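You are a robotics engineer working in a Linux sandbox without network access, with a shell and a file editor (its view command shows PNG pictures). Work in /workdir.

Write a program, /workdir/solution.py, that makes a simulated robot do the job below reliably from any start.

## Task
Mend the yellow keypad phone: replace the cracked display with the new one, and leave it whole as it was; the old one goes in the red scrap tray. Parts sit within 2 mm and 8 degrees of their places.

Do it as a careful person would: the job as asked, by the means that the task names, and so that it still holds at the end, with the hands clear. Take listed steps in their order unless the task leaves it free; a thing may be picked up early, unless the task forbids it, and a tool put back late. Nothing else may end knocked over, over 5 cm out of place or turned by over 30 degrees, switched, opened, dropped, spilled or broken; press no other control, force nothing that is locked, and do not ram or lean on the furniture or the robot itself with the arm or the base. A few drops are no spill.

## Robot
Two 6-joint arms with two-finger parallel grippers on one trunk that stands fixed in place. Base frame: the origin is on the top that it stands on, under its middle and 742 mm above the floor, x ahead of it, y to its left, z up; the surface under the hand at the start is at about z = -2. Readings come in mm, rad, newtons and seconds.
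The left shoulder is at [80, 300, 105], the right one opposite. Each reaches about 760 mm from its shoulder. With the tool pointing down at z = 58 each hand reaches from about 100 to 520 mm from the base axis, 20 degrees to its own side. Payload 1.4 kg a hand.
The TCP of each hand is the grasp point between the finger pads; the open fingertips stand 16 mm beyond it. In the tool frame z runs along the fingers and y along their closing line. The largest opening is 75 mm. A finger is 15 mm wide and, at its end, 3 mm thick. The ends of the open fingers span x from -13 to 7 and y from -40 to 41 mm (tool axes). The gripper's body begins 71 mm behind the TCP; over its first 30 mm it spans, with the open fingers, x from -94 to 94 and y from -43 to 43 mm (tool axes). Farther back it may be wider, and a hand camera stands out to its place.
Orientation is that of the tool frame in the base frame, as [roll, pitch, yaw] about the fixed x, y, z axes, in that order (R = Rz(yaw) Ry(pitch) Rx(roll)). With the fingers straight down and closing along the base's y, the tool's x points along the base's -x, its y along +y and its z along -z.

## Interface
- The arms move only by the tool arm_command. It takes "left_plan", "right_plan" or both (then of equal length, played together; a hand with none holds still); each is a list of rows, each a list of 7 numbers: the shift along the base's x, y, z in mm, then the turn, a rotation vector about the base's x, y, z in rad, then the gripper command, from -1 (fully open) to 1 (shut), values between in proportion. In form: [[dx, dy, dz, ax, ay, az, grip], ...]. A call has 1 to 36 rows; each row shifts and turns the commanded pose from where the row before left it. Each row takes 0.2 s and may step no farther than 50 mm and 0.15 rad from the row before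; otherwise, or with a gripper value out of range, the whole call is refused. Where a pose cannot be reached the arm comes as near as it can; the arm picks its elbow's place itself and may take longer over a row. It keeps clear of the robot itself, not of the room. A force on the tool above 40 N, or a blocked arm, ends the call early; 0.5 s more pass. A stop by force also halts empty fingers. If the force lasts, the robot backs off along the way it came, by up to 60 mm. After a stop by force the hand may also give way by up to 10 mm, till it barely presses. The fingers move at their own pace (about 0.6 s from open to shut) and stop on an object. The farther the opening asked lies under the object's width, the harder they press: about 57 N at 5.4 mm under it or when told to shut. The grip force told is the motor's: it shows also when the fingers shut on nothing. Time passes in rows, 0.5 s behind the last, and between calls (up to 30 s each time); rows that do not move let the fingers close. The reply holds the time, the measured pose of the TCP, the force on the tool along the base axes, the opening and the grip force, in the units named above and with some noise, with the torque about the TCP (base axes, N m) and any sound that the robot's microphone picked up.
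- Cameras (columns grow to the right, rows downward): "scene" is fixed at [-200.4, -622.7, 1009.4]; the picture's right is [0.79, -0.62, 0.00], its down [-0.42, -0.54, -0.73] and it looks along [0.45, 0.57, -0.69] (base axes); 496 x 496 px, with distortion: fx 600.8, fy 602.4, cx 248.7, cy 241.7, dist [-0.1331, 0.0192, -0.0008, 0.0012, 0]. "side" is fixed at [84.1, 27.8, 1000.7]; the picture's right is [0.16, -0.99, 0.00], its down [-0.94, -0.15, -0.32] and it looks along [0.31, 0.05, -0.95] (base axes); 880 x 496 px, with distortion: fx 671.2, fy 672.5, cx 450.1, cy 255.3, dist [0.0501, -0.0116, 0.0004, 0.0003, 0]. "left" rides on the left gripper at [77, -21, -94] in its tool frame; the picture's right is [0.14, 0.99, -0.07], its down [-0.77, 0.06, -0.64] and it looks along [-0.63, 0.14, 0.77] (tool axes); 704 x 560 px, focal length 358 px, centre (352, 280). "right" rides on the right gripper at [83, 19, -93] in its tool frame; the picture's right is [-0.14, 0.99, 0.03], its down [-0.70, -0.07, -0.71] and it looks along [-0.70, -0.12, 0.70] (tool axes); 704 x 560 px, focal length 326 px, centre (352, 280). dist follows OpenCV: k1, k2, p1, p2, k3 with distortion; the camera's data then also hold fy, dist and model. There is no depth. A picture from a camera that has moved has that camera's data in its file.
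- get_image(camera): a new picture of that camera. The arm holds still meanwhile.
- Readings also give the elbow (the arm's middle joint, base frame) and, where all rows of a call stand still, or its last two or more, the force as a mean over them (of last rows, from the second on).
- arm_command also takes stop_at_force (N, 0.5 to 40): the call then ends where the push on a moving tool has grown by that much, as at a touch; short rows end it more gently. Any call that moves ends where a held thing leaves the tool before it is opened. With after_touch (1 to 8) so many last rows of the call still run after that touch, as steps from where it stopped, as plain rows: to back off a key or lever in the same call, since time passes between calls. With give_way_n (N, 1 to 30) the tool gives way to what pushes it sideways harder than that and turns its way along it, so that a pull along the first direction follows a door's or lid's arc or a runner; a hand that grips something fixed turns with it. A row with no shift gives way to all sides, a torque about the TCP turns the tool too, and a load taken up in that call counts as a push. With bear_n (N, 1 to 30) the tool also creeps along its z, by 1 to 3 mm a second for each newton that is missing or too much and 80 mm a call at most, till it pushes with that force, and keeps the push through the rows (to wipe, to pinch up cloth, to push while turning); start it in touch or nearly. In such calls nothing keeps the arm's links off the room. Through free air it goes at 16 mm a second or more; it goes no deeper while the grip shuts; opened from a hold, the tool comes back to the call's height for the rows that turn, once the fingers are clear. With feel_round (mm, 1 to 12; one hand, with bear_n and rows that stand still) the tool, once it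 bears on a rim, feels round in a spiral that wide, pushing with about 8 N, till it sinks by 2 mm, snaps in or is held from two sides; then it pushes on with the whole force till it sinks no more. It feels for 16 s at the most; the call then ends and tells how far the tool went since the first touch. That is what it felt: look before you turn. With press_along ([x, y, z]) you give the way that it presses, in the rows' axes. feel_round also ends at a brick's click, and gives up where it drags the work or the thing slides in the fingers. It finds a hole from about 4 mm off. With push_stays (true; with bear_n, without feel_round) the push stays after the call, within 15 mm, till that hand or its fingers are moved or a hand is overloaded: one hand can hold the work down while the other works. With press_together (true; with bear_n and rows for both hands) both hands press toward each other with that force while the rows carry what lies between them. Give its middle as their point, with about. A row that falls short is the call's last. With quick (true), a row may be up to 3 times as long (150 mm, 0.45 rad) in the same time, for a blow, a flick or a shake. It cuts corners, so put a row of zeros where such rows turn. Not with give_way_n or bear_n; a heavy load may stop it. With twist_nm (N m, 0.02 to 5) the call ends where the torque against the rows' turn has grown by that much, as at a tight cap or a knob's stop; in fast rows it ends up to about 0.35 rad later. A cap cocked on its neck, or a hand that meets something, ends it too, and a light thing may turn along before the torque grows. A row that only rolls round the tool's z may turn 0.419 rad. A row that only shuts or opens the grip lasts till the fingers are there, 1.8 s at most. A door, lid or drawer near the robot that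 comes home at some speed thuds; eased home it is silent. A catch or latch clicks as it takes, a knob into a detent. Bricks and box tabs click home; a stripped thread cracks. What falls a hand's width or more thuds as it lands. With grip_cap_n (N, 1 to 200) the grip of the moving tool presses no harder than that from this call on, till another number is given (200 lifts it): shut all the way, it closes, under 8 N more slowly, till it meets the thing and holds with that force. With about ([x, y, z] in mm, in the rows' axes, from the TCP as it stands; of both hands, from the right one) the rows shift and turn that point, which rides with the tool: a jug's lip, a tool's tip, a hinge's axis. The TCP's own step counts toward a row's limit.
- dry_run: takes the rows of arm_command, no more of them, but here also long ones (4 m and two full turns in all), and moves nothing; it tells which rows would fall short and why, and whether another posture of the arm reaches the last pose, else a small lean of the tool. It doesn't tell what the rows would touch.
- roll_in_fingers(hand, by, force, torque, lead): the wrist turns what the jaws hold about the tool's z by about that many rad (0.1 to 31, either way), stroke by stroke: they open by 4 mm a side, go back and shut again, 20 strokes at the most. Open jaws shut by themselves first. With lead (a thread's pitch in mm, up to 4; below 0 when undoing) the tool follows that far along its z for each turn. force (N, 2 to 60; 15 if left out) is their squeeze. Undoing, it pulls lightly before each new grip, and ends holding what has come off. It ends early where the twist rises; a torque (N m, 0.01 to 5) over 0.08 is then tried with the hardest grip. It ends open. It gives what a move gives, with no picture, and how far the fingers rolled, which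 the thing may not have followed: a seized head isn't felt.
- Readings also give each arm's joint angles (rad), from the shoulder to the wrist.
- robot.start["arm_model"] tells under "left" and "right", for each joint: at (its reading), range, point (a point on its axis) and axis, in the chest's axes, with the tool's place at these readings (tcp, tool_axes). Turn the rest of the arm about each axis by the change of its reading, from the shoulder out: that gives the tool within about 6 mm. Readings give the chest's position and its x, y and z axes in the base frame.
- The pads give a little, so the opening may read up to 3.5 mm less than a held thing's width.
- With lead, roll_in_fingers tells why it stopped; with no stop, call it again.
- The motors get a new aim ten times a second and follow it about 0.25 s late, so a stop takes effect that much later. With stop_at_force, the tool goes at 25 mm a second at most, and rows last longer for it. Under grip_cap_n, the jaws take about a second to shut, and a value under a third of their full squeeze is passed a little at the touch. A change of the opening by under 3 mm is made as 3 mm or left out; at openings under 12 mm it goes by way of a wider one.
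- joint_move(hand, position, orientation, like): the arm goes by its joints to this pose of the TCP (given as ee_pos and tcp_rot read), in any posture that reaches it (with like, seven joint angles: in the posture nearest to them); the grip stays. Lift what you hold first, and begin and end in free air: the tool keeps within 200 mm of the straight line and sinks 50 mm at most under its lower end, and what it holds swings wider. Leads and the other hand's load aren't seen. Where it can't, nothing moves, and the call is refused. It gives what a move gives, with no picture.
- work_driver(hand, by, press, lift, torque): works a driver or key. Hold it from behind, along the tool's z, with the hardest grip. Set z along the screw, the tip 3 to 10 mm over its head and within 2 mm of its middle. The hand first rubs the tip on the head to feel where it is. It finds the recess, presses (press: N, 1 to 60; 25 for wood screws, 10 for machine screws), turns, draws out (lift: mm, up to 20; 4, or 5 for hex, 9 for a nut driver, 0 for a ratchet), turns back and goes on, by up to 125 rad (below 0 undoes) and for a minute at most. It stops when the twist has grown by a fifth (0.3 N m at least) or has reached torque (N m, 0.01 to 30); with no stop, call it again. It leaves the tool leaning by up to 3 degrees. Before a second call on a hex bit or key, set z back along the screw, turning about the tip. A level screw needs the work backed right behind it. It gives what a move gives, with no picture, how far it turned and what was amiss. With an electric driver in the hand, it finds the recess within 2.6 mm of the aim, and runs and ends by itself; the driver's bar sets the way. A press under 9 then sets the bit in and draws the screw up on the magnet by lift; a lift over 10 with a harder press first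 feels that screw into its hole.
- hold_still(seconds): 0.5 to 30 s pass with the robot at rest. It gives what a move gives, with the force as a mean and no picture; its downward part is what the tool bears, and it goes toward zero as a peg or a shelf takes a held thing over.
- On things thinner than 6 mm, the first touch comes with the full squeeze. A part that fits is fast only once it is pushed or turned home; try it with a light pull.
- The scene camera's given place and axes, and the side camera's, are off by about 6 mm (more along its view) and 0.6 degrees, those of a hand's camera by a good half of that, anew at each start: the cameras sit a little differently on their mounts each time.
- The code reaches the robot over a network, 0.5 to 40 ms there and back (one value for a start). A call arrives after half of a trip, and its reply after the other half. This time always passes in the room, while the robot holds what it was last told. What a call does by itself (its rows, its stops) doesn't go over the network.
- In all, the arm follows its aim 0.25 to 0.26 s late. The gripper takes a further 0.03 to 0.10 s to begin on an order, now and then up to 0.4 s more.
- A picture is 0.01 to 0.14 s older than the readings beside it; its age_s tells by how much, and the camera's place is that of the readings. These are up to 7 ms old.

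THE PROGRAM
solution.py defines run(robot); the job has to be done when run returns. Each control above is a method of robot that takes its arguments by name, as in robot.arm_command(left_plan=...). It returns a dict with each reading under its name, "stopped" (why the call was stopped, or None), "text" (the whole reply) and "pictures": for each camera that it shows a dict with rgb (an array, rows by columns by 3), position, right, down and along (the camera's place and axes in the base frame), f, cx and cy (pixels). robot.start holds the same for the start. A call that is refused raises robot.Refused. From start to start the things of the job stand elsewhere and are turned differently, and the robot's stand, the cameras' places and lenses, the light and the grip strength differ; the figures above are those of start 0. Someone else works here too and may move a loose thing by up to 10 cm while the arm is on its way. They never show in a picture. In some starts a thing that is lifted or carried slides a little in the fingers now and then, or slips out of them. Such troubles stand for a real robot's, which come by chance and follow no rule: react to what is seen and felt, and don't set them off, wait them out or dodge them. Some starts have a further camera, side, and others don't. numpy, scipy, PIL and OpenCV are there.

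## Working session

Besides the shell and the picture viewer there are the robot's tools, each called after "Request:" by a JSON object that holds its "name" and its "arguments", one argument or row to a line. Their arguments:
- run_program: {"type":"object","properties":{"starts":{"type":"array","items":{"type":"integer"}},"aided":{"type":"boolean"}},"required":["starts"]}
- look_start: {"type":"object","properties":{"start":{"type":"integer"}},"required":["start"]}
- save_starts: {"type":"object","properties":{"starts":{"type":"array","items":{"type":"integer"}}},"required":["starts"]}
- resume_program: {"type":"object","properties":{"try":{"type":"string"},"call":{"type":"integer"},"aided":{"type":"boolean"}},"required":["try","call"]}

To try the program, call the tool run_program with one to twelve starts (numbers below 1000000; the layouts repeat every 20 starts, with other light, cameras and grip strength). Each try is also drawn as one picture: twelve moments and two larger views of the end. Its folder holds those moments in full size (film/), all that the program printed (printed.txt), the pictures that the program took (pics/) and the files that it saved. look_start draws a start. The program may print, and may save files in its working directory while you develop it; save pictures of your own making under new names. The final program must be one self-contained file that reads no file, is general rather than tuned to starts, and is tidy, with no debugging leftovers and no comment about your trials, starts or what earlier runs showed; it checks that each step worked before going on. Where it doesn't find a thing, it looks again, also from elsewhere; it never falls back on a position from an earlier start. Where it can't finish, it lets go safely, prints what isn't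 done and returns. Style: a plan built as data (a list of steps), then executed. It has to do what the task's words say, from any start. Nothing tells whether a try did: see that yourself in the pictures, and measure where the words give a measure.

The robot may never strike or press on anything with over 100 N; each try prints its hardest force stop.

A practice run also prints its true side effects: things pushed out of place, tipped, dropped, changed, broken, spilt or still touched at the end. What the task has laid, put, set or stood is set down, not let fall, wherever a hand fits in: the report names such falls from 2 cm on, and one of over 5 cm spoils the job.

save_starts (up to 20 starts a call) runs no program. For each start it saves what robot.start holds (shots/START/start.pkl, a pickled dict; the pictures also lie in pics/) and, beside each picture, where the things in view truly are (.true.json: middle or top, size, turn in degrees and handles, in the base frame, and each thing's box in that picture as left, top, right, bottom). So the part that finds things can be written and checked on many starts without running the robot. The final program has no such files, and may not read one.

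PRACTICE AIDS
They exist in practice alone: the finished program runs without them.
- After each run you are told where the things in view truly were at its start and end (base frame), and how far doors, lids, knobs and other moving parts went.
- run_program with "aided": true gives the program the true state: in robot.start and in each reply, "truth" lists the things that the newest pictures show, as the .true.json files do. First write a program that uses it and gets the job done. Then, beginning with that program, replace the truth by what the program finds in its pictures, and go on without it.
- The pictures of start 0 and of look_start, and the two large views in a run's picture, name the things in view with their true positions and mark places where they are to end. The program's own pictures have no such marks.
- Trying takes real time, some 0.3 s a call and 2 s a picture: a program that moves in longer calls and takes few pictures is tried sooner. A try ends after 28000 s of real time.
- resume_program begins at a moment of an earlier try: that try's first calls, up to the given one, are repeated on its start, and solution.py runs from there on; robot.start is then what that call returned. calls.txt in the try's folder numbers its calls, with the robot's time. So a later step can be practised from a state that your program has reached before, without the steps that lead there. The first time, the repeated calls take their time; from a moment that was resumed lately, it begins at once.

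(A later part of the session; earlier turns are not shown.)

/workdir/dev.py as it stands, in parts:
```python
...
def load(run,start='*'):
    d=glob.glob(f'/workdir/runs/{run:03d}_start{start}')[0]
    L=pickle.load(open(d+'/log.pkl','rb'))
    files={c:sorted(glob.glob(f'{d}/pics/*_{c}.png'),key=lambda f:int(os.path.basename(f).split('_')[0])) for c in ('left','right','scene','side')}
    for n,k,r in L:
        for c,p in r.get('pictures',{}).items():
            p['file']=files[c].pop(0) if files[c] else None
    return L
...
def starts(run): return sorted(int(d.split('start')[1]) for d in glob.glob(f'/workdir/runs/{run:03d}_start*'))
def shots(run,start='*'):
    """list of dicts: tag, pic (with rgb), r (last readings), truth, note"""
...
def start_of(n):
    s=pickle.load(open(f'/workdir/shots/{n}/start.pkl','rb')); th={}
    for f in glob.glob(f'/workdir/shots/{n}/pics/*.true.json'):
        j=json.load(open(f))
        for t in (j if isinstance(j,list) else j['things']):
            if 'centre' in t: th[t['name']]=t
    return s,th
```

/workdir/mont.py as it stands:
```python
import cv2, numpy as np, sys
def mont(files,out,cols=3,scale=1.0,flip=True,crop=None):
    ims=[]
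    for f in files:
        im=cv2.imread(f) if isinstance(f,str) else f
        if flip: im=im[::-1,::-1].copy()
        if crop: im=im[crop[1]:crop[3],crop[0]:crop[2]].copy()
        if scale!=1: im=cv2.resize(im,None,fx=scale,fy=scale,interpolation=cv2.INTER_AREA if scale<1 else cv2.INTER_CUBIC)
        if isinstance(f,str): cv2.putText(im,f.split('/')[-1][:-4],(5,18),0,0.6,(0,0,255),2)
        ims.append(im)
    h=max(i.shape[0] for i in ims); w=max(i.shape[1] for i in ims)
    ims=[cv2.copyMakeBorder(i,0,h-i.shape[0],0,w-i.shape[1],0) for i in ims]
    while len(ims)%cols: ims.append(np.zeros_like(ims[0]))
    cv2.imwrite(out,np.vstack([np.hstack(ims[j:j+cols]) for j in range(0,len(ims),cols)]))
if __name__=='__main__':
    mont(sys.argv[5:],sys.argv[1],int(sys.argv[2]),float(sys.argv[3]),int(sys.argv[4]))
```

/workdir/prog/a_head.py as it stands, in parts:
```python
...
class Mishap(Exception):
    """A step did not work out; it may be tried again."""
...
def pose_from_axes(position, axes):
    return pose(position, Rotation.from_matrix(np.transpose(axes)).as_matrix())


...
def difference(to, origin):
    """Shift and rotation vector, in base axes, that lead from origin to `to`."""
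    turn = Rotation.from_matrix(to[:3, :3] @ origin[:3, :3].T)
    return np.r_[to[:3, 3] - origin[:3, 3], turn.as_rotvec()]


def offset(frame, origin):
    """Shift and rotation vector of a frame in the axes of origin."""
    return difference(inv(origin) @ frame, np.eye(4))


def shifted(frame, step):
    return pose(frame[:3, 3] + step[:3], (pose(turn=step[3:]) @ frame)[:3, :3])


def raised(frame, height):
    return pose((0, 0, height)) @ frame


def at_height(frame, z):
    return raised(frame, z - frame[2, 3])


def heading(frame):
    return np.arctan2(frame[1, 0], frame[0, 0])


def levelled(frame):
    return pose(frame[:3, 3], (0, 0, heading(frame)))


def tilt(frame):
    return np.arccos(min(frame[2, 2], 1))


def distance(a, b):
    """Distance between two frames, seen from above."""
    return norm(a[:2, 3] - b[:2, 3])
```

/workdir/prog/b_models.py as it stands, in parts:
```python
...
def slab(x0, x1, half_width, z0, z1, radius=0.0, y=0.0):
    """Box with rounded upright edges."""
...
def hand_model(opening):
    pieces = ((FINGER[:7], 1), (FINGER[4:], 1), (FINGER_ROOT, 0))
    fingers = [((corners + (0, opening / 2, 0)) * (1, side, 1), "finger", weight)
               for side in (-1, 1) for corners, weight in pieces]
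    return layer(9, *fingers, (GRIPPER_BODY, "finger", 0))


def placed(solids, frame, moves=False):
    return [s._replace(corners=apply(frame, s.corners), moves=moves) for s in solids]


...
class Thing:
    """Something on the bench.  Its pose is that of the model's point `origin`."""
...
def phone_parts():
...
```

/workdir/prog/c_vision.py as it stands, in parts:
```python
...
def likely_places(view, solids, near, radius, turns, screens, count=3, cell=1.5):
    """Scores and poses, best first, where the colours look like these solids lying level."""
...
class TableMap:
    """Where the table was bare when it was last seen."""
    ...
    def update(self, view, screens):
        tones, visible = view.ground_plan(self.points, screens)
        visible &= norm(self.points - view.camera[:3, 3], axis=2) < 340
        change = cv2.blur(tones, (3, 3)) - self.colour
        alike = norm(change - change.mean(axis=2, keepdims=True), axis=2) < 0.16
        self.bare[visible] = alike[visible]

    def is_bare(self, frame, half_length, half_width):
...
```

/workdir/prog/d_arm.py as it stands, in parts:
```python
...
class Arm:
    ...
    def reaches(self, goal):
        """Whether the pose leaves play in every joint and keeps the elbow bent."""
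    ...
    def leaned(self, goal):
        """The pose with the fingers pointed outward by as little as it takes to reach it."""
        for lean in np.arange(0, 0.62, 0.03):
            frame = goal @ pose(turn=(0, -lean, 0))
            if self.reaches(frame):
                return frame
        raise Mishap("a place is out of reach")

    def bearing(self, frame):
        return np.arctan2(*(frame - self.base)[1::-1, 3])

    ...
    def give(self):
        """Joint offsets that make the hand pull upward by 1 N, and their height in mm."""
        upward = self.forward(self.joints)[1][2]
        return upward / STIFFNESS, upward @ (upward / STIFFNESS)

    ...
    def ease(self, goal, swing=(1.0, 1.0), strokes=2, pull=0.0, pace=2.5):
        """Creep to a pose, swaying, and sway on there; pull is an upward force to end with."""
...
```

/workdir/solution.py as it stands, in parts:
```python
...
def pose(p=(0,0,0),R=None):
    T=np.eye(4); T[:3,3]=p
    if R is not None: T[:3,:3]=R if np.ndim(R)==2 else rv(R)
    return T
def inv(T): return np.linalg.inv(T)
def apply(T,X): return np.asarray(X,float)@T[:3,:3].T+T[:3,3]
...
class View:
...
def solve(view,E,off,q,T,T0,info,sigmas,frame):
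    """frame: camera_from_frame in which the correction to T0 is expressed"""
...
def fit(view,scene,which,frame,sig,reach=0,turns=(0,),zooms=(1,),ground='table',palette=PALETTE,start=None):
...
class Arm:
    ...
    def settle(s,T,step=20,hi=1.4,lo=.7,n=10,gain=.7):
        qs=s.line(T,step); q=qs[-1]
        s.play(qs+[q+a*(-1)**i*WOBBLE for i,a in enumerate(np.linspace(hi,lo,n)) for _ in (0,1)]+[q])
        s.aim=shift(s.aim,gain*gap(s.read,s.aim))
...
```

```bash
cd /workdir/prog && cat > e_work.py <<'EOF'
# ---------------------------------------------------------------- seeing

# Places in the jig's frame from where the bench round it is overlooked.
OUTLOOKS = [(10, 130), (-70, 110), (-150, 40), (-150, -130), (-70, -130), (10, -120)]
ALL_ROUND = np.radians(np.arange(-180, 180, 10))


class Bench:
    """What is known about the things on the bench and the hand's true place among them."""

    def __init__(self, robot):
        self.robot = robot
        self.arm = Arm(robot)
        picture = self.picture()
        camera = pose_from_axes(picture["position"],
                                [picture[axis] for axis in ("right", "down", "along")])
        self.mounting = inv(self.arm.pose) @ camera     # the camera in the hand frame
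        self.bias = np.zeros(6)                         # of the arm's readings
        self.parts = {part.name: part for part in phone_parts()}
        self.jig = Thing("phone", JIG, pose=pose())
        self.tray = Thing("scrap tray", TRAY, rests_at=4)
        self.ribs = []
        self.table = None
        self.held = None
        self.hold = None                                # the held part in the hand frame

    def bias_axes(self, frame):
        """The readings' tilt turns with the arm's base, their roll lies along the fingers."""
        return np.c_[pose(turn=(0, 0, self.arm.bearing(frame)))[:3, :2], frame[:3, 2]]

    def error(self, reading):
        return np.r_[self.bias[:3], self.bias_axes(reading) @ self.bias[3:]]

    @property
    def hand(self):
        return shifted(self.arm.pose, self.error(self.arm.pose))

    def reading(self, hand):
        """What the arm reads when the hand truly has this pose."""
        return shifted(hand, -self.error(shifted(hand, -self.error(hand))))

    def learn_hand(self, hand):
        error = difference(hand, self.arm.pose)
        self.bias = np.r_[error[:3], np.linalg.solve(self.bias_axes(self.arm.pose), error[3:])]

    def rescale(self, factor):
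        """Correct the size of the phone, and with it the distance from which it is seen."""
        for thing in [self.jig, *self.parts.values()]:
            thing.scale *= factor
        sight_line = (self.hand @ self.mounting - self.jig.pose)[:3, 3]
        self.learn_hand(pose((factor - 1) * sight_line) @ self.hand)

    def seat(self, part):
        return self.jig.pose @ pose(np.multiply(part.origin, part.scale))

    def where(self, thing):
        if thing is self.held:
            return self.hand @ self.hold
        return self.seat(thing) if thing.seated else thing.pose

    def phone(self):
        return [self.jig] + [part for part in self.parts.values() if part.seated]

    def solids(self, things, moves=False):
        return [solid for thing in things if thing
                for solid in placed(thing.solids, self.where(thing), moves)]

    def screens(self):
        """What travels with the camera and hides a part of its view."""
        return placed(hand_model(self.arm.opening), self.hand) + self.solids([self.held])

    def scene(self, moving):
        still = [thing for thing in self.phone() + [self.held] if thing not in moving]
        return (self.solids(still) + self.solids(moving, moves=True)
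                + placed(hand_model(self.arm.opening), self.hand))

    def picture(self):
        return self.robot.get_image(camera="left")["pictures"]["left"]

    def look(self):
        return View(self.picture(), self.hand @ self.mounting)

    def sight_jig(self, view):
        """Correct the hand's pose by where the jig appears."""
        hand, sights = self.hand, [(view, self.scene(self.phone()))]
        for reach, needed in ((24, 0.75), (70, 0.55)):
            moved, share = fit(sights, hand, (6, 6, 6, 0.015, 0.015, 0.02), reach)
            if share > needed:
                self.learn_hand(hand @ inv(moved) @ hand)
                view.camera = self.hand @ self.mounting
                return
        raise Mishap("the jig was not recognised")

    def track(self, view, part):
        """Correct the pose of a held or loose part; tells whether it was seen."""
        sights, pivot = [(view, self.scene([part]))], self.where(part)
        if part is self.held:
            spread = (2, 0.4, 1.5, 0.01, 0.05, 0.01)
        else:
            lean = 0.1 if part.fallen else 0.004
            spread = (10, 10, 6, lean, lean, 0.15)
        for reach, needed in ((16, 0.8), (60, 0.62)):
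            found, share = fit(sights, pivot, spread, reach)
            if share > needed:
                if part is self.held:
                    self.hold = inv(self.hand) @ found
                part.pose = found if part.fallen else levelled(found)
                return True
        return False

    def see(self, part=None):
        """Take a picture, and bring the hand's pose and that of the part up to date."""
        view = self.look()
        if distance(self.hand, self.jig.pose) < 65:
            self.sight_jig(view)
        if part and not part.seated and not self.track(view, part):
            raise Mishap(f"the {part.name} is not where it was")

    def in_sight(self, view, height):
        """Middle of what a view shows at some height above the table, turned like the jig."""
        camera = view.camera[:3, 3]
        ray = apply(self.hand, (-15, 0, 0)) - camera
        point = camera + ray * (self.jig.pose[2, 3] + height - camera[2]) / ray[2]
        return pose(point, self.jig.pose[:3, :3])

    def recognise(self, view, solids, heights, lean):
        """Share of outline found and pose of the best match for the solids anywhere in view."""
        results = [(0.0, None)]
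        for height in heights:
            near = self.in_sight(view, height)
            for score, guess in likely_places(view, solids, near, 170, ALL_ROUND, self.screens()):
                if score > 0.3:
                    scene = placed(solids, guess, moves=True) + self.screens()
                    found, share = fit([(view, scene)], guess, (15, 15, 12, lean, lean, 0.2), 40)
                    if tilt(found) < 0.4 and abs(found[2, 3] - near[2, 3]) < 40:
                        results.append((share, found))
        return max(results, key=lambda result: result[0])

    def spot(self, view, thing):
        """Search a whole picture for the tray or a loose part; gives a score if it is found."""
        if thing is self.tray:
            turns = np.radians(np.arange(-45, 45, 9))
            places = likely_places(view, thing.solids, self.in_sight(view, thing.rests_at), 170,
                                   turns, self.screens(), count=1, cell=2.5)
            score, found = places[0] if places else (0.0, None)
        elif thing.fallen:
            score, found = self.recognise(view, thing.solids, (0, 14, 30), 0.1)
        else:
            score, found = self.recognise(view, thing.solids, (6,), 0.004)
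        if score < 0.68:
            return 0.0
        thing.pose = found
        return score

    def spot_ribs(self, view, near, radius):
        """Scores and poses of the parts mat's ribs round a place."""
        loose = [part for part in self.parts.values() if part.pose is not None]
        screens = self.screens() + self.solids(self.phone() + loose)
        turns = np.radians(np.arange(-30, 31, 3))
        places = likely_places(view, RIB, near, radius, turns, screens, count=6, cell=1.2)
        return [place for place in places if place[0] > 0.6]


# ---------------------------------------------------------------- handling

CLOSE = np.array([1.6, 1.6, 2.5, 0.035, 0.035, 0.03])
EXACT = np.array([0.5, 0.5, 1.2, 0.02, 0.02, 0.012])


class Handler(Bench):
    """Taking, carrying, pressing and setting down."""

    def clear_height(self):
        """Height of the hand at which it passes over the phone; loads are carried low."""
        tops = [solid.corners[:, 2].max() for solid in self.solids(self.phone())]
        top = max(*tops, self.jig.pose[2, 3] + 34 * self.jig.scale)
        if not self.held:
            return top + 16
        lowest = self.solids([self.held])[0].corners[:, 2].min()
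        return top + 6 + max(0, self.hand[2, 3] - lowest, -self.held.tips) + max(0, self.held.tips)

    def is_roomy(self, hand):
        """Whether the hand and its camera keep away from the robot's own body."""
        camera = hand @ self.mounting
        return (distance(camera, self.arm.base) > 105 and distance(camera, pose()) > 60
                and distance(hand, self.arm.base) > 150)

    def travel(self, goal):
        self.arm.travel(self.arm.leaned(self.reading(goal)))

    def go(self, goal):
        """Move to a pose, keeping above whatever lies between."""
        if distance(self.hand, goal) > 12:
            height = self.clear_height()
            for corner in (self.hand, goal):
                if corner[2, 3] < height - 2:
                    self.travel(at_height(corner, height))
        self.travel(goal)

    def rise(self, height):
        self.arm.ease(self.arm.leaned(raised(self.arm.pose, height)), pace=4)

    def outlook(self, frame):
        """A place near this one from where to look round."""
        radius = distance(frame, self.arm.base)
        outward = np.r_[(frame - self.arm.base)[:2, 3] / radius, 0]
        frame = pose(outward * (np.clip(radius, 195, 370) - radius)) @ frame
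        while not self.is_roomy(frame) or frame[0, 3] < 130:
            frame = pose((10, 0, 0)) @ frame
        return at_height(frame, self.clear_height() if self.held else self.jig.pose[2, 3] + 95)

    def search(self, thing):
        """Look for a thing from round its last place, and then all over the bench."""
        frames = [self.jig.pose @ pose((x, y, 0)) for x, y in OUTLOOKS]
        if thing.pose is not None:
            last = pose(thing.pose[:3, 3], self.jig.pose[:3, :3])
            frames[:0] = [last @ pose((x, y, 0))
                          for x, y in ((-50, 0), (-60, 60), (-60, -60), (-120, 0))]
        for frame in frames:
            self.go(self.outlook(frame))
            if self.spot(self.look(), thing):
                return
        raise Mishap(f"the {thing.name} was not found")

    def approach(self, thing):
        """Come to stand over the tray or a loose part, wherever it has got to."""
        if thing.pose is None:
            self.search(thing)
        for _ in range(4):
            expected = thing.pose
            short = np.clip(distance(expected, self.arm.base) - 420, 0, 40)
            self.go(at_height(self.facing(levelled(expected)) @ pose((-short, 0, 0)),
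                              self.clear_height()))
            view = self.look()
            if not (thing is not self.tray and self.track(view, thing) or self.spot(view, thing)):
                self.search(thing)
            elif distance(thing.pose, expected) < 15:
                return
        raise Mishap(f"the {thing.name} does not stay in sight")

    def facing(self, frame):
        """The frame, or the same turned end for end where the wrist cannot turn that far."""
        beyond = np.cos(heading(frame) - self.arm.bearing(frame)) < -0.2
        return frame @ pose(turn=(0, 0, np.pi * beyond))

    def align(self, goal, part, tolerance):
        """Bring the hand to goal(), which changes with what is seen; tells whether it got there."""
        for _ in range(7):
            self.arm.settle(self.reading(goal()))
            self.see(part)
            if np.all(np.abs(offset(self.hand, goal())) < tolerance):
                return True
        return False

    def lower(self, goal):
        """Go down toward a pose until something bears the hand, and rest lightly there."""
        goal = self.reading(goal)
        for depth in (3.5, 7, 10.5, 14, 17.5):
            self.arm.ease(raised(goal, -depth), swing=(1.1, 1.0), strokes=4, pace=1.6)
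            if self.arm.pose[2, 3] > goal[2, 3] - depth + 2.5:
                self.arm.ease(at_height(goal, self.arm.pose[2, 3] - 1), swing=(1.0, 0.8))
                return
        raise Mishap("nothing was felt under the hand")

    def press(self):
        """Push down harder and harder; tells whether a catch was heard to snap."""
        rest = self.arm.goal
        for force in range(8, 33, 4):
            if "snap" in self.arm.sounds:
                break
            self.arm.ease(rest, pull=-force)
        self.arm.ease(at_height(rest, self.arm.pose[2, 3]))
        return "snap" in self.arm.sounds

    def span(self, part):
        """Opening at which the fingers pass a part; round a display they stay over the deck."""
        return 2 * part.extent[1] + (7 if part.seated and part.squeeze < 20 else 11)

    def feels(self, part):
        return -3 < self.arm.opening - 2 * part.extent[1] < 1.3

    def holds_well(self, part):
        """Whether the part sits in the fingers so that it can be put into its seat."""
        x, _, z, *turn = offset(inv(self.hold), np.eye(4))
        return abs(x) < 5 and abs(z - part.tips) < part.leeway and norm(turn) < 0.1

    def grip_for(self, part):
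        """The hand's pose in the part's frame: upright, or leaning and deeper if it lies far."""
        frame = self.where(part)
        grip = inv(frame) @ self.facing(frame) @ pose((0, 0, part.tips))
        above = self.reading(raised(frame @ grip, 14))
        if part.seated or self.arm.reaches(above):
            return grip
        return raised(grip, -3) @ inv(above) @ self.arm.leaned(above)

    def take(self, part):
        """Get a part into the fingers and clear of what it lay on."""
        if self.held is not part:
            self.grasp(part)
            self.lift(part)
        self.see(part)

    def grasp(self, part):
        self.arm.grip(self.span(part))
        if not part.seated:
            self.approach(part)
        grip = self.grip_for(part)
        upright = tilt(grip) < 0.01
        clearance = part.extent[2] - grip[2, 3] + (7 if upright else 10)
        self.go(raised(self.where(part) @ grip, clearance + 5))
        if not self.align(lambda: raised(self.where(part) @ grip, clearance), part, CLOSE):
            raise Mishap(f"the hand does not come to rest over the {part.name}")
        tolerance = np.r_[1.2, 1.2, 0.6 * part.leeway if upright else 3, CLOSE[3:]]
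        in_place = self.align(lambda: self.where(part) @ grip, part, tolerance)
        if not in_place and (part.seated or part.tips < 0):
            raise Mishap(f"the fingers do not come to rest beside the {part.name}")
        self.arm.grip(0, part.squeeze)
        if not self.feels(part):
            raise Mishap(f"the fingers missed the {part.name}")
        self.see(part)
        self.hold, self.held = inv(self.hand) @ self.where(part), part
        part.seated = part.fallen = False

    def lift(self, part):
        """Pull straight up, harder and harder, until the part comes away."""
        start = self.arm.pose
        for force in range(0, 31, 3):
            self.arm.ease(raised(start, 8), pull=force)
            if self.arm.pose[2, 3] > start[2, 3] + 5:
                break
        else:
            raise Mishap(f"the {part.name} does not come off")
        self.arm.ease(self.arm.leaned(raised(start, part.entry + 5)), pace=4)
        if not self.feels(part):
            raise Mishap(f"the {part.name} slipped")

    def release(self):
        part = self.held
        part.pose, self.held = self.where(part), None
        self.arm.grip(self.span(part))
        self.rise(part.extent[2] - part.tips + 7)

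    def set_down(self, spot):
        """Lower the held part onto a spot, let go, and see that it lies there."""
        part, goal = self.held, spot @ inv(self.hold)
        above = self.reading(raised(goal, 14))
        goal = goal @ inv(above) @ self.arm.leaned(above)
        self.go(raised(goal, 18))
        self.arm.settle(self.reading(raised(goal, 12)))
        self.lower(goal)
        self.release()
        part.pose = levelled(part.pose)
        self.see(part)

    def effort(self, spot):
        """How far a spot is to carry to, and how awkward for the arm."""
        radius = distance(spot, self.arm.base)
        return distance(spot, self.jig.pose) + 2 * max(radius - 340, 220 - radius, 0)

    def usable(self, hand):
        return self.is_roomy(hand) and self.arm.reaches(self.reading(raised(hand, 25)))

    def board_rib(self):
        """The rib kept for the board, which is too thin to be taken off the table again."""
        ribs = [rib for rib in self.ribs if self.usable(rib.pose)]
        if not ribs:
            raise Mishap("no rib of the parts mat was found in reach")
        return min(ribs, key=lambda rib: self.effort(rib.pose))

    def free_place(self, part):
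        """A rib (or None for the bare table) and the spot on it where the held part can lie."""
        board, kept = self.parts["board"], self.board_rib()
        if part is board:
            return kept, kept.pose
        taken = [(other.pose, other.extent) for other in self.parts.values()
                 if other is not part and not other.seated and other.pose is not None]
        taken.append((kept.pose, board.extent))
        places = [(rib, rib.pose @ pose((x, 0, 0))) for rib in self.ribs for x in part.rib_places]
        places += [(None, self.jig.pose @ pose((x, y, 0)))
                   for x in range(-210, 31, 10) for y in range(-130, 191, 10)]
        places.sort(key=lambda place: self.effort(place[1]) + (90 if place[0] else 0))
        for rib, spot in places:
            room = part.extent[:2] + (9 if rib else 22)
            if (all(np.any(np.abs(offset(frame, spot)[:2]) > room + extent[:2])
                    for frame, extent in taken)
                    and (rib or self.table.is_bare(spot, *room))
                    and self.usable(spot @ inv(self.hold))):
                return rib, spot
        raise Mishap(f"there is no room for the {part.name}")

    def put_aside(self, part):
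        """Lay the held part on a free place, after a look that the place is still there."""
        for _ in range(5):
            rib, spot = self.free_place(part)
            beside = spot @ pose((-15, 50 if rib else 0, 0)) @ inv(self.hold)
            self.go(at_height(beside, self.clear_height()))
            view = self.look()
            self.track(view, part)
            if rib:
                found = self.spot_ribs(view, rib.pose, 25)
                if found:
                    spot, rib.pose = found[0][1] @ inv(rib.pose) @ spot, found[0][1]
                    return self.set_down(spot)
                self.look_round()
            else:
                self.table.update(view, self.screens())
                if self.table.is_bare(spot, *(part.extent[:2] + 12)):
                    return self.set_down(spot)
        raise Mishap(f"no place stays free for the {part.name}")

    def look_round(self, wanted=()):
        """Map the bare table and the mat's ribs, and keep the best sighting of wanted things."""
        ribs, best = [], {thing: (0.0, thing.pose) for thing in wanted}
        for x, y in OUTLOOKS:
            self.go(self.outlook(self.jig.pose @ pose((x, y, 0))))
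            view = self.look()
            self.table.update(view, self.screens())
            ribs += self.spot_ribs(view, self.in_sight(view, 11), 130)
            for thing in wanted:
                if best[thing][0] < 0.9 and (score := self.spot(view, thing)) > best[thing][0]:
                    best[thing] = score, thing.pose
                thing.pose = best[thing][1]
        self.ribs = []
        for _, frame in sorted(ribs, key=lambda rib: -rib[0]):
            if all(distance(frame, rib.pose) > 45 for rib in self.ribs):
                self.ribs.append(Thing("rib", RIB, pose=frame))

    def hover(self, part, lean=pose()):
        """Hold a part just above its seat; one that sits askew is laid down and taken anew."""
        for _ in range(4):
            self.take(part)
            if self.holds_well(part):
                def goal():
                    return raised(self.seat(part) @ lean @ inv(self.hold), part.entry)
                self.go(raised(goal(), 6))
                self.see(part)
                self.arm.settle(self.reading(raised(goal(), 3)))
                if self.align(goal, part, EXACT) and self.holds_well(part):
                    self.arm.sounds = ""
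                    return
            self.put_aside(part)
        raise Mishap(f"the {part.name} does not sit well in the fingers")

    def misfit(self, part):
        """Look how far a part is from its seat: sideways, in height and in angle."""
        part.fallen = part is not self.held
        self.see(part)
        error = offset(self.where(part), self.seat(part))
        return np.array([norm(error[:2]), error[2], norm(error[3:])])

    def require_fit(self, part, sideways, height, angle):
        if np.any(self.misfit(part) > (sideways, height, angle)):
            raise Mishap(f"the {part.name} is not in its seat")

    def recover(self):
        """Take stock after a mishap and get clear of whatever the hand touches."""
        self.arm.goal = self.arm.pose
        self.arm.ease(self.arm.pose)
        part = self.held
        if part and not self.feels(part):
            part.pose, part.fallen, self.held = self.where(part), True, None
        if not self.held and self.arm.opening > 20:
            self.arm.grip(max(self.arm.width, self.arm.opening + 8))
        self.rise(np.clip(self.clear_height() - self.hand[2, 3], 0, 16))


# ---------------------------------------------------------------- the job

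class Job(Handler):
    """The steps of PLAN.  Each one checks its result and can be begun again after a mishap."""

    def calibrate(self, _):
        """Find the camera's place on the hand from the fingers' outlines at several openings."""
        self.travel(self.arm.base @ pose((200, -95, 45)))
        sights = []
        for width in (15, 35, 55, FULL_OPENING):
            self.arm.grip(width)
            fingers = placed(hand_model(self.arm.opening), pose(), moves=True)
            sights.append((View(self.picture(), self.mounting), fingers))
        moved, share = fit(sights, self.mounting, (3, 3, 5, 0.002, 0.002, 0.002), 40)
        if share < 0.45:
            raise Mishap("the fingers were not recognised")
        self.mounting = self.mounting @ inv(moved) @ self.mounting

    def find_phone(self):
        solids = placed(self.solids(self.phone()), inv(self.jig.pose))
        for x, y in ((200, -95), (260, -160), (150, -160), (200, 20), (290, -60), (200, -250)):
            self.travel(self.arm.base @ pose((x, y, 45)))
            share, found = self.recognise(self.look(), solids, (0,), 0.08)
            if share > 0.7:
                self.jig.pose = levelled(found)
                self.learn_hand(self.jig.pose @ inv(found) @ self.hand)
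                return
        raise Mishap("the phone was not found")

    def measure(self, _):
        """Find the phone; get its heading from the arm's moves and its size from a touch."""
        self.find_phone()
        seen, read = [], []
        for x, y in ((-40, 0), (-10, 35), (25, 0), (-10, -35)):
            self.travel(self.jig.pose @ pose((x, y, 72)))
            self.see()
            seen.append(offset(self.hand, self.jig.pose)[:2] @ (1, 1j))
            read.append(self.arm.pose[:2, 3] @ (1, 1j))
        stretch = np.polyfit(seen, read, 1)[0]
        if not 0.8 < abs(stretch) * self.jig.scale < 1.25:
            raise Mishap("what was taken for the phone has the wrong size")
        self.rescale(abs(stretch))
        hand, axes = inv(self.jig.pose) @ self.hand, pose(turn=(0, 0, np.angle(stretch)))
        self.jig.pose = pose((self.arm.pose - axes @ hand)[:3, 3]) @ axes
        self.learn_hand(self.jig.pose @ hand)

        cover = self.parts["cover"]
        top = raised(self.seat(cover), cover.extent[2])
        self.arm.grip(16)
        self.travel(raised(top, 18))
        self.align(lambda: raised(top, 12), None, CLOSE)
        self.lower(top)
        self.see()
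        camera_height = (self.hand @ self.mounting - top)[2, 3]
        tips = apply(self.hand, slab(-5.6, 5.6, 9, 0, 0))[:, 2].min() - top[2, 3]
        self.rescale(1 - tips / camera_height)
        self.rise(16)
        self.arm.grip(FULL_OPENING)
        self.table = TableMap(self.look(), self.jig.pose)

    def survey(self, _):
        wanted = [self.tray, self.parts["new display"]]
        self.look_round(wanted)
        for thing in wanted:
            if thing.pose is None:
                self.search(thing)
        self.board_rib()

    def park(self, part):
        self.take(part)
        self.put_aside(part)

    def scrap(self, part):
        self.take(part)
        self.approach(self.tray)
        self.set_down(self.tray.pose)
        self.travel(at_height(self.hand, self.clear_height()))
        self.spot(self.look(), self.tray)
        if distance(part.pose, self.tray.pose) > 25:
            raise Mishap(f"the {part.name} is not in the tray")

    def lay_in(self, part):
        """Put a display into its shallow pocket: one corner first, which finds the pocket's own."""
        corner = part.extent * (-1, 1, 0)

        def tipped(x, y, z, share):
            turn = share * np.radians([-2.5, -3, 0])
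            return pose(corner + (x, y, z), turn) @ pose(-corner)

        self.hover(part, tipped(2.5, -2.5, 0, 1))
        sink = -0.6 - 1.2 * self.arm.give()[1]
        for frame, swing in ((tipped(2.5, -2.5, sink, 1), 1.0), (tipped(-6, 8, sink, 1), 1.0),
                             (tipped(-6, 8, sink, 0), 1.0), (tipped(0, 0, sink, 0), 0.7)):
            self.arm.ease(self.reading(self.seat(part) @ frame @ inv(self.hold)),
                          swing=(1.0, swing), strokes=4, pace=1.6)
        self.release()
        self.require_fit(part, 0.9, 0.7, 0.022)
        part.seated = True

    def mount(self, part):
        """Lower the board onto its posts, then press the battery's cradle home with the tips."""
        self.hover(part)
        self.lower(self.seat(part) @ inv(self.hold))
        self.require_fit(part, 1.2, 2.4, 0.04)
        self.release()
        self.require_fit(part, 1.2, 2.4, 0.04)
        top = raised(self.seat(part), part.extent[2])
        self.arm.grip(16)
        self.align(lambda: raised(top, 7), None, CLOSE)
        self.lower(top)
        snapped = self.press()
        self.rise(10)
        self.arm.grip(self.span(part))
        self.require_fit(part, 1.2, 1.2 if snapped else 0.4, 0.04)
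        part.seated = True

    def snap_on(self, part):
        self.hover(part)
        self.lower(self.seat(part) @ inv(self.hold))
        self.require_fit(part, 1.5, 2.6, 0.1)
        snapped = self.press()
        self.release()
        self.require_fit(part, 1.5, 1.5 if snapped else 0.4, 0.08)
        part.seated = True

    def withdraw(self):
        """Put down what is still held and take the hand away from the work."""
        if self.held:
            try:
                self.put_aside(self.held)
            except Mishap:
                self.recover()
        if self.held:
            self.lower(raised(self.hand, -12))
            self.release()
        self.go(self.outlook(self.hand @ pose((-40, 0, 0))))


def attempt(job, title, action):
    """Do one step, beginning again after each mishap; tells whether it got done."""
    for count in range(ATTEMPTS):
        try:
            if count:
                job.recover()
            action()
            return True
        except (Mishap, job.robot.Refused) as mishap:
            print(f"{title}: {mishap}")
    return False


def run(robot):
    job = Job(robot)
    steps = list(PLAN)
    while steps:
        verb, name = steps[0]
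        if not attempt(job, f"{verb} {name}", lambda: getattr(job, verb)(job.parts.get(name))):
            break
        steps.pop(0)
    attempt(job, "withdraw", job.withdraw)
    if steps:
        print("Not done:", ", ".join(" ".join(step) for step in steps))
    else:
        print("The phone is mended and the cracked display lies in the tray.")
EOF
cat > z_debug.py <<'EOF'


# ================================================================ development only
import pickle as _pickle, traceback as _tb, time as _time
np.set_printoptions(precision=2, suppress=True, linewidth=200)
class _Logged:
    def __init__(s, robot):
        s._r = robot; s.start = robot.start; s.Refused = robot.Refused; s.log = [('start', {}, s._slim(robot.start))]; s.n = 0; s.t = 0; s.truth = {}
    def _slim(s, r):
        return {k: (v if k != 'pictures' else {c: {a: b for a, b in q.items() if a != 'rgb'} for c, q in v.items()}) for k, v in r.items()}
    def __getattr__(s, n):
        f = getattr(s._r, n)
        def g(**k):
            r = f(**k); s.log.append((n, k, s._slim(r))); s.n += 1; s.t = r.get('time', s.t)
            if r.get('heard') or r.get('stopped'): _say('   HEARD', r.get('heard'), r.get('stopped'), r.get('left_contact_force'))
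            return r
        return g
    def note(s, **k): s.log.append(('note', k, {}))
_L = []; _S = {}
def _say(*a): _L.append('%3d %4.0f ' % (_S['robot'].n, _S['robot'].t) + ' '.join(str(x) for x in a))
def _deg(d): return np.r_[d[:3], np.degrees(d[3:])]
def _wrap(owner, name, after=None, before=None):
    f = owner[name] if isinstance(owner, dict) else getattr(owner, name)
    def g(*a, **k):
        if before: before(*a, **k)
        r = f(*a, **k)
        if after: after(r, *a, **k)
        return r
    if isinstance(owner, dict): owner[name] = g
    else: setattr(owner, name, g)
def _state(j):
    return dict(bias=j.bias.copy(), mounting=j.mounting, read=j.arm.pose, opening=j.arm.opening, held=j.held and j.held.name, hold=j.hold,
                things={t.name: (t.pose, t.seated, t.fallen, t.scale) for t in [j.jig, j.tray, *j.parts.values()]}, ribs=[r.pose for r in j.ribs])
def _nm(a): return [getattr(x, 'name', '') for x in a if hasattr(x, 'name')]
_wrap(globals(), 'fit', after=lambda r, *a, **k: _S.setdefault('q', []).append(round(r[1], 2)))
_wrap(Bench, 'look', after=lambda r, j: (j.robot.note(tag='look', n=j.robot.n, **_state(j)), _S.pop('q', 0)))
def _saw(r, j, part=None):
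    x = ''
    if part is not None and part is j.held: x = 'hold %s' % _deg(offset(inv(j.hold), np.eye(4)))
    elif part is not None: x = 'hand-part %s' % _deg(offset(j.hand, j.where(part)))
    else: x = 'hand %s bias %s' % (_deg(offset(j.hand, j.jig.pose)), _deg(j.bias))
    if part is not None and not part.seated and distance(j.where(part), j.seat(part)) < 15: x += ' seat %s' % _deg(offset(j.where(part), j.seat(part)))
    _say('    see', _S.pop('q', ''), x)
_wrap(Bench, 'see', after=_saw)
_wrap(Bench, 'rescale', after=lambda r, j, f: _say('  scale', round(j.jig.scale, 4)))
_wrap(Bench, 'spot', after=lambda r, j, v, t: _say('  spot', t.name, round(r, 2), _S.pop('q', ''), _deg(offset(t.pose, np.eye(4))) if r else ''))
_wrap(Bench, 'spot_ribs', after=lambda r, *a: _say('  ribs', [(round(s, 2), *np.round(f[:2, 3]).tolist(), round(np.degrees(heading(f)))) for s, f in r]))
_wrap(Bench, 'track', after=lambda r, j, v, t: r or _say('  LOST', t.name, _S.get('q')))
_wrap(Arm, 'settle', after=lambda r, a, g: _say('      settle', _deg(difference(a.pose, g)), 'sag', a.sag * 1000))
_wrap(Arm, 'travel', after=lambda r, a, g, **k: _say('      travel', np.round(g[:3, 3]), round(np.degrees(tilt(g))), _deg(difference(a.pose, g))))
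_wrap(Arm, 'grip', after=lambda r, a, w, *x: _say('      grip', round(w, 1), a.opening))
_wrap(Handler, 'lower', after=lambda r, j, g: _say('    lowered', _deg(offset(j.hand, g))))
_wrap(Handler, 'free_place', after=lambda r, j, p: _say('  place', 'rib' if r[0] else 'table', np.round(offset(r[1], j.jig.pose)[:2])))
_wrap(Handler, 'misfit', after=lambda r, j, p: _say('  misfit', p.name, 'held' if j.held else 'free', r * (1, 1, 57.3)))
_wrap(Job, 'survey', after=lambda r, j, _: j.robot.note(tag='map', bare=j.table.bare))
for _n in 'grasp lift release set_down hover press recover search approach'.split(): _wrap(Handler, _n, before=lambda j, *a, _n=_n, **k: _say(' ', _n, *_nm(a)))
for _n in {v for v, _ in PLAN}: _wrap(Job, _n, before=lambda j, *a, _n=_n: _say('==', _n, *_nm(a)))
_wrap(Mishap, '__init__', before=lambda e, m: 'out of reach' in m or _say('!! MISHAP', m, _S.get('q', '')))
_run = run
def run(robot):
    _S['robot'] = robot = _Logged(robot)
    try: _run(robot)
    except Exception: _say(_tb.format_exc()); print(_tb.format_exc()[-600:])
    finally:
        _pickle.dump(robot.log, open('log.pkl', 'wb')); open('debug.txt', 'w').write('\n'.join(_L) + '\n')
EOF
cd .. && cat > build.sh <<'EOF'
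#!/bin/sh
cd /workdir; cat prog/[a-e]_*.py > solution.py
[ "$1" = final ] || cat prog/z_debug.py >> solution.py
python -c "import ast;ast.parse(open('solution.py').read())"
EOF
chmod +x build.sh; ./build.sh final; cp solution.py tmp/sol.py
cat > tmp/t1.py <<'EOF'
from dev import *
import time
exec(''.join(open(f).read() for f in sorted(glob.glob('prog/[a-e]_*.py'))))
np.set_printoptions(precision=2,suppress=True,linewidth=200)
MM=pickle.load(open('tmp/mounts2.pkl','rb'))[1]; JJ=pickle.load(open('tmp/jig3.pkl','rb'))
dg=lambda d:np.r_[d[:3],np.degrees(d[3:])]
class R_:
    def get_image(s,camera): return dict(pictures=dict(left=s.pic))
for st in starts(23):
    S=shots(23,st); T={o['tag']:o for o in S}; rb=R_(); rb.start=S[0]['start']; rb.pic=S[0]['pic']; j=Job(rb); th=start_of(st)[1]
    def at(tag): rb.pic=T[tag]['pic']; j.arm.read(T[tag]['r']); return j.look()
    sights=[(View(T[t]['pic'],j.mounting),placed(hand_model(T[t]['r']['left_opening']),pose(),True)) for t in ('start','open45','open15')]
    moved,share=fit(sights,j.mounting,(3,3,5,.002,.002,.002),40); j.mounting=j.mounting@inv(moved)@j.mounting
    print(st,'mount',round(share,2),dg(difference(inv(j.mounting),MM[st]@HAND_IN_TOOL)))
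    t=time.time(); share,found=j.recognise(at('jig0'),j.solids(j.phone()),(0,),.08); print('  jig',round(share,2),found is not None and dg(difference(found,JJ[st][1])),round(time.time()-t,1))
    j.jig.pose=JJ[st][1]
    for x in [j.jig,*j.parts.values()]: x.scale=JJ[st][2]
    j.sight_jig(at('near'))
    for tag in ('tray0','tray1','jig1','mat0'):
        s=j.spot(at(tag),j.tray); print('  ',tag,round(s,2),s and (j.tray.pose[:2,3]-th['red scrap tray']['centre'][:2]),end='')
    d=j.parts['new display']
    for tag in ('mat0','mat1','tray0'):
        s=j.spot(at(tag),d); print('  ',tag,round(s,2),s and (d.pose[:3,3]-th['new display']['centre']),end='')
    print()
    for tag in ('mat1','tray0'):
        v=at(tag); t=time.time(); r=likely_places(v,RIB,j.in_sight(v,11),130,np.radians(np.arange(-30,31,3)),j.screens()+j.solids(j.phone()),6,1.2)
        print('   ribs',[(round(s,2),*np.round(offset(f,d.pose)[:2]).astype(int).tolist(),round(np.degrees(heading(f)-heading(d.pose)))) for s,f in r[:5 if tag=='mat1' else 1]],round(time.time()-t,1),end='')
    print()
EOF
time python tmp/t1.py
```

```text
0 mount 0.85 [-0.04  0.01  0.07 -0.    0.04 -0.01]
  jig 0.99 [-8.81  2.93 -0.1   1.7   3.26  2.75] 1.9
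   tray0 0.0 0.0   tray1 0.0 0.0   jig1 0.0 0.0   mat0 0.0 0.0   mat0 0.99 [ 1.36  3.25 -2.94]   mat1 1.0 [ 3.97  4.15 -2.85]   tray0 0.0 0.0
   ribs [(0.7, -174, 3, 0), (0.63, -101, 2, 0), (0.54, -174, -65, 0), (0.49, -32, -65, 0), (0.43, -101, -64, 3)] 0.7   ribs [(0.37, 21, 211, -6)] 0.7
1 mount 0.71 [-0.01  0.07 -0.14 -0.02  0.06  0.02]
  jig 0.99 [-3.43  3.84 -7.92 -0.5   2.06 -1.54] 1.9
   tray0 0.0 0.0   tray1 0.0 0.0   jig1 0.0 0.0   mat0 0.0 0.0   mat0 0.97 [-0.59  1.68 -2.43]   mat1 1.0 [ 0.44  1.69 -0.87]   tray0 0.0 0.0
   ribs [(0.68, -204, 1, 0), (0.59, -119, -59, 0), (0.56, -119, 1, 0), (0.52, -202, -58, -6), (0.39, -154, 26, 0)] 0.7   ribs [(0.35, 55, 140, -15)] 0.7
3 mount 0.72 [-0.01 -0.01  0.08  0.02  0.07  0.03]
  jig 0.99 [-0.66 -4.24  3.93 -0.56 -1.12  2.84] 2.0
   tray0 0.0 0.0   tray1 0.0 0.0   jig1 0.0 0.0   mat0 0.0 0.0   mat0 1.0 [-1.   -2.15  0.72]   mat1 1.0 [-4.01 -4.28  0.47]   tray0 0.0 0.0
   ribs [(0.67, -180, 2, 1), (0.61, -182, -60, 1), (0.53, -100, 1, 1), (0.51, -101, -60, 1), (0.42, -141, 27, 1)] 0.7   ribs [(0.39, 22, 369, 19)] 0.7
4 mount 0.8 [-0.01  0.04 -0.3   0.02  0.08 -0.01]
  jig 0.99 [-1.18 -3.32  1.22 -0.64 -0.34  0.02] 2.0
   tray0 0.0 0.0   tray1 0.0 0.0   jig1 0.0 0.0   mat0 0.0 0.0   mat0 1.0 [-1.81 -1.07 -0.65]   mat1 1.0 [-2.58 -4.15  0.4 ]   tray0 0.0 0.0
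   ribs [(0.76, -195, 3, 0), (0.66, -112, 2, 0), (0.6, -112, -64, 0), (0.59, -192, -64, 0), (0.42, -79, -90, 0)] 0.7   ribs [(0.31, -128, 181, 9)] 0.7
6 mount 0.82 [-0.01  0.06  0.05 -0.03 -0.01  0.04]
  jig 0.99 [ -6.16 -19.27  17.56  -4.48  -1.81  -1.39] 1.9
   tray0 0.0 0.0   tray1 0.0 0.0   jig1 0.0 0.0   mat0 0.0 0.0   mat0 0.97 [-6.29 -1.73 -2.67]   mat1 1.0 [-8.74 -4.4  -0.88]   tray0 0.0 0.0
   ribs [(0.8, -197, 2, 0), (0.76, -114, 2, 0), (0.58, -114, -66, 0), (0.49, -195, -65, 0), (0.41, -147, 30, 0)] 0.6   ribs [(0.45, 109, 266, -21)] 0.7
8 mount 0.91 [-0.06  0.12 -0.12 -0.03  0.03  0.01]
  jig 0.9 [   1.98   -2.71  -17.38   -1.79   -1.49 -178.61] 1.9
   tray0 0.0 0.0   tray1 0.0 0.0   jig1 0.0 0.0   mat0 0.0 0.0   mat0 1.0 [-1.56  2.08 -1.81]   mat1 0.9 [-1.91  1.   -0.7 ]   tray0 0.0 0.0
   ribs [(0.59, -17, -59, 1), (0.57, -174, 2, 1), (0.52, -100, 3, 1), (0.51, -174, -58, 1), (0.47, -100, -55, 7)] 0.7   ribs [(0.36, 71, 384, -8)] 0.6
9 mount 0.81 [-0.    0.06 -0.06 -0.01  0.04  0.03]
  jig 0.99 [-1.01 -4.44  5.22 -0.95 -0.71 -0.86] 1.9
   tray0 0.0 0.0   tray1 0.0 0.0   jig1 0.0 0.0   mat0 0.0 0.0   mat0 1.0 [-2.68 -3.35 -0.88]   mat1 0.98 [-3.4  -5.5  -0.07]   tray0 0.0 0.0
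   ribs [(0.74, -188, 2, 1), (0.67, -108, 2, 1), (0.64, -189, -61, -2), (0.56, -107, -61, 1), (0.4, -151, 28, 1)] 0.7   ribs [(0.4, 42, 435, 10)] 0.7
12 mount 0.66 [-0.01 -0.   -0.09  0.02  0.04  0.03]
  jig 1.0 [  3.37 -14.85  -7.26  -3.04  -1.68   5.16] 1.9
   tray0 0.0 0.0   tray1 0.0 0.0   jig1 0.0 0.0   mat0 0.0 0.0   mat0 1.0 [-2.28 -6.51  0.12]   mat1 1.0 [-4.76 -8.74  0.41]   tray0 0.0 0.0
   ribs [(0.74, -195, 2, 2), (0.62, -113, 1, -1), (0.6, -195, -61, -1), (0.54, -112, -61, 2), (0.37, -146, 29, 2)] 0.7   ribs [(0.39, 86, 364, 2)] 0.7
14 mount 0.76 [-0.01 -0.03 -0.07  0.02 -0.02  0.05]
  jig 0.99 [  1.05   4.29 -11.33   0.75   0.76  -0.67] 1.9
   tray0 0.0 0.0   tray1 0.0 0.0   jig1 0.0 0.0   mat0 0.0 0.0   mat0 0.98 [ 2.54  0.39 -1.56]   mat1 1.0 [1.11 0.28 0.06]   tray0 0.0 0.0
   ribs [(0.7, -186, 3, -1), (0.66, -106, 2, -1), (0.64, -187, -63, -1), (0.63, -19, -64, 2), (0.49, -106, -63, 2)] 0.7   ribs [(0.43, -38, 194, -1)] 0.7
15 mount 0.78 [-0.04  0.05 -0.07 -0.01  0.03  0.01]
  jig 0.92 [-4.66 -6.74 13.49  0.01 -1.01  6.35] 1.9
   tray0 0.0 0.0   tray1 0.0 0.0   jig1 0.0 0.0   mat0 0.0 0.0   mat0 1.0 [-3.48 -2.18 -0.4 ]   mat1 1.0 [-4.22 -3.4  -0.91]   tray0 0.0 0.0
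   ribs [(0.64, -196, 2, 1), (0.62, -114, 2, 1), (0.61, -28, -61, 1), (0.55, -196, -61, 1), (0.54, -115, -61, 1)] 0.6   ribs [(0.34, 68, 422, 46)] 0.6
real	1m44.512s
user	1m44.241s
sys	0m0.300s
```

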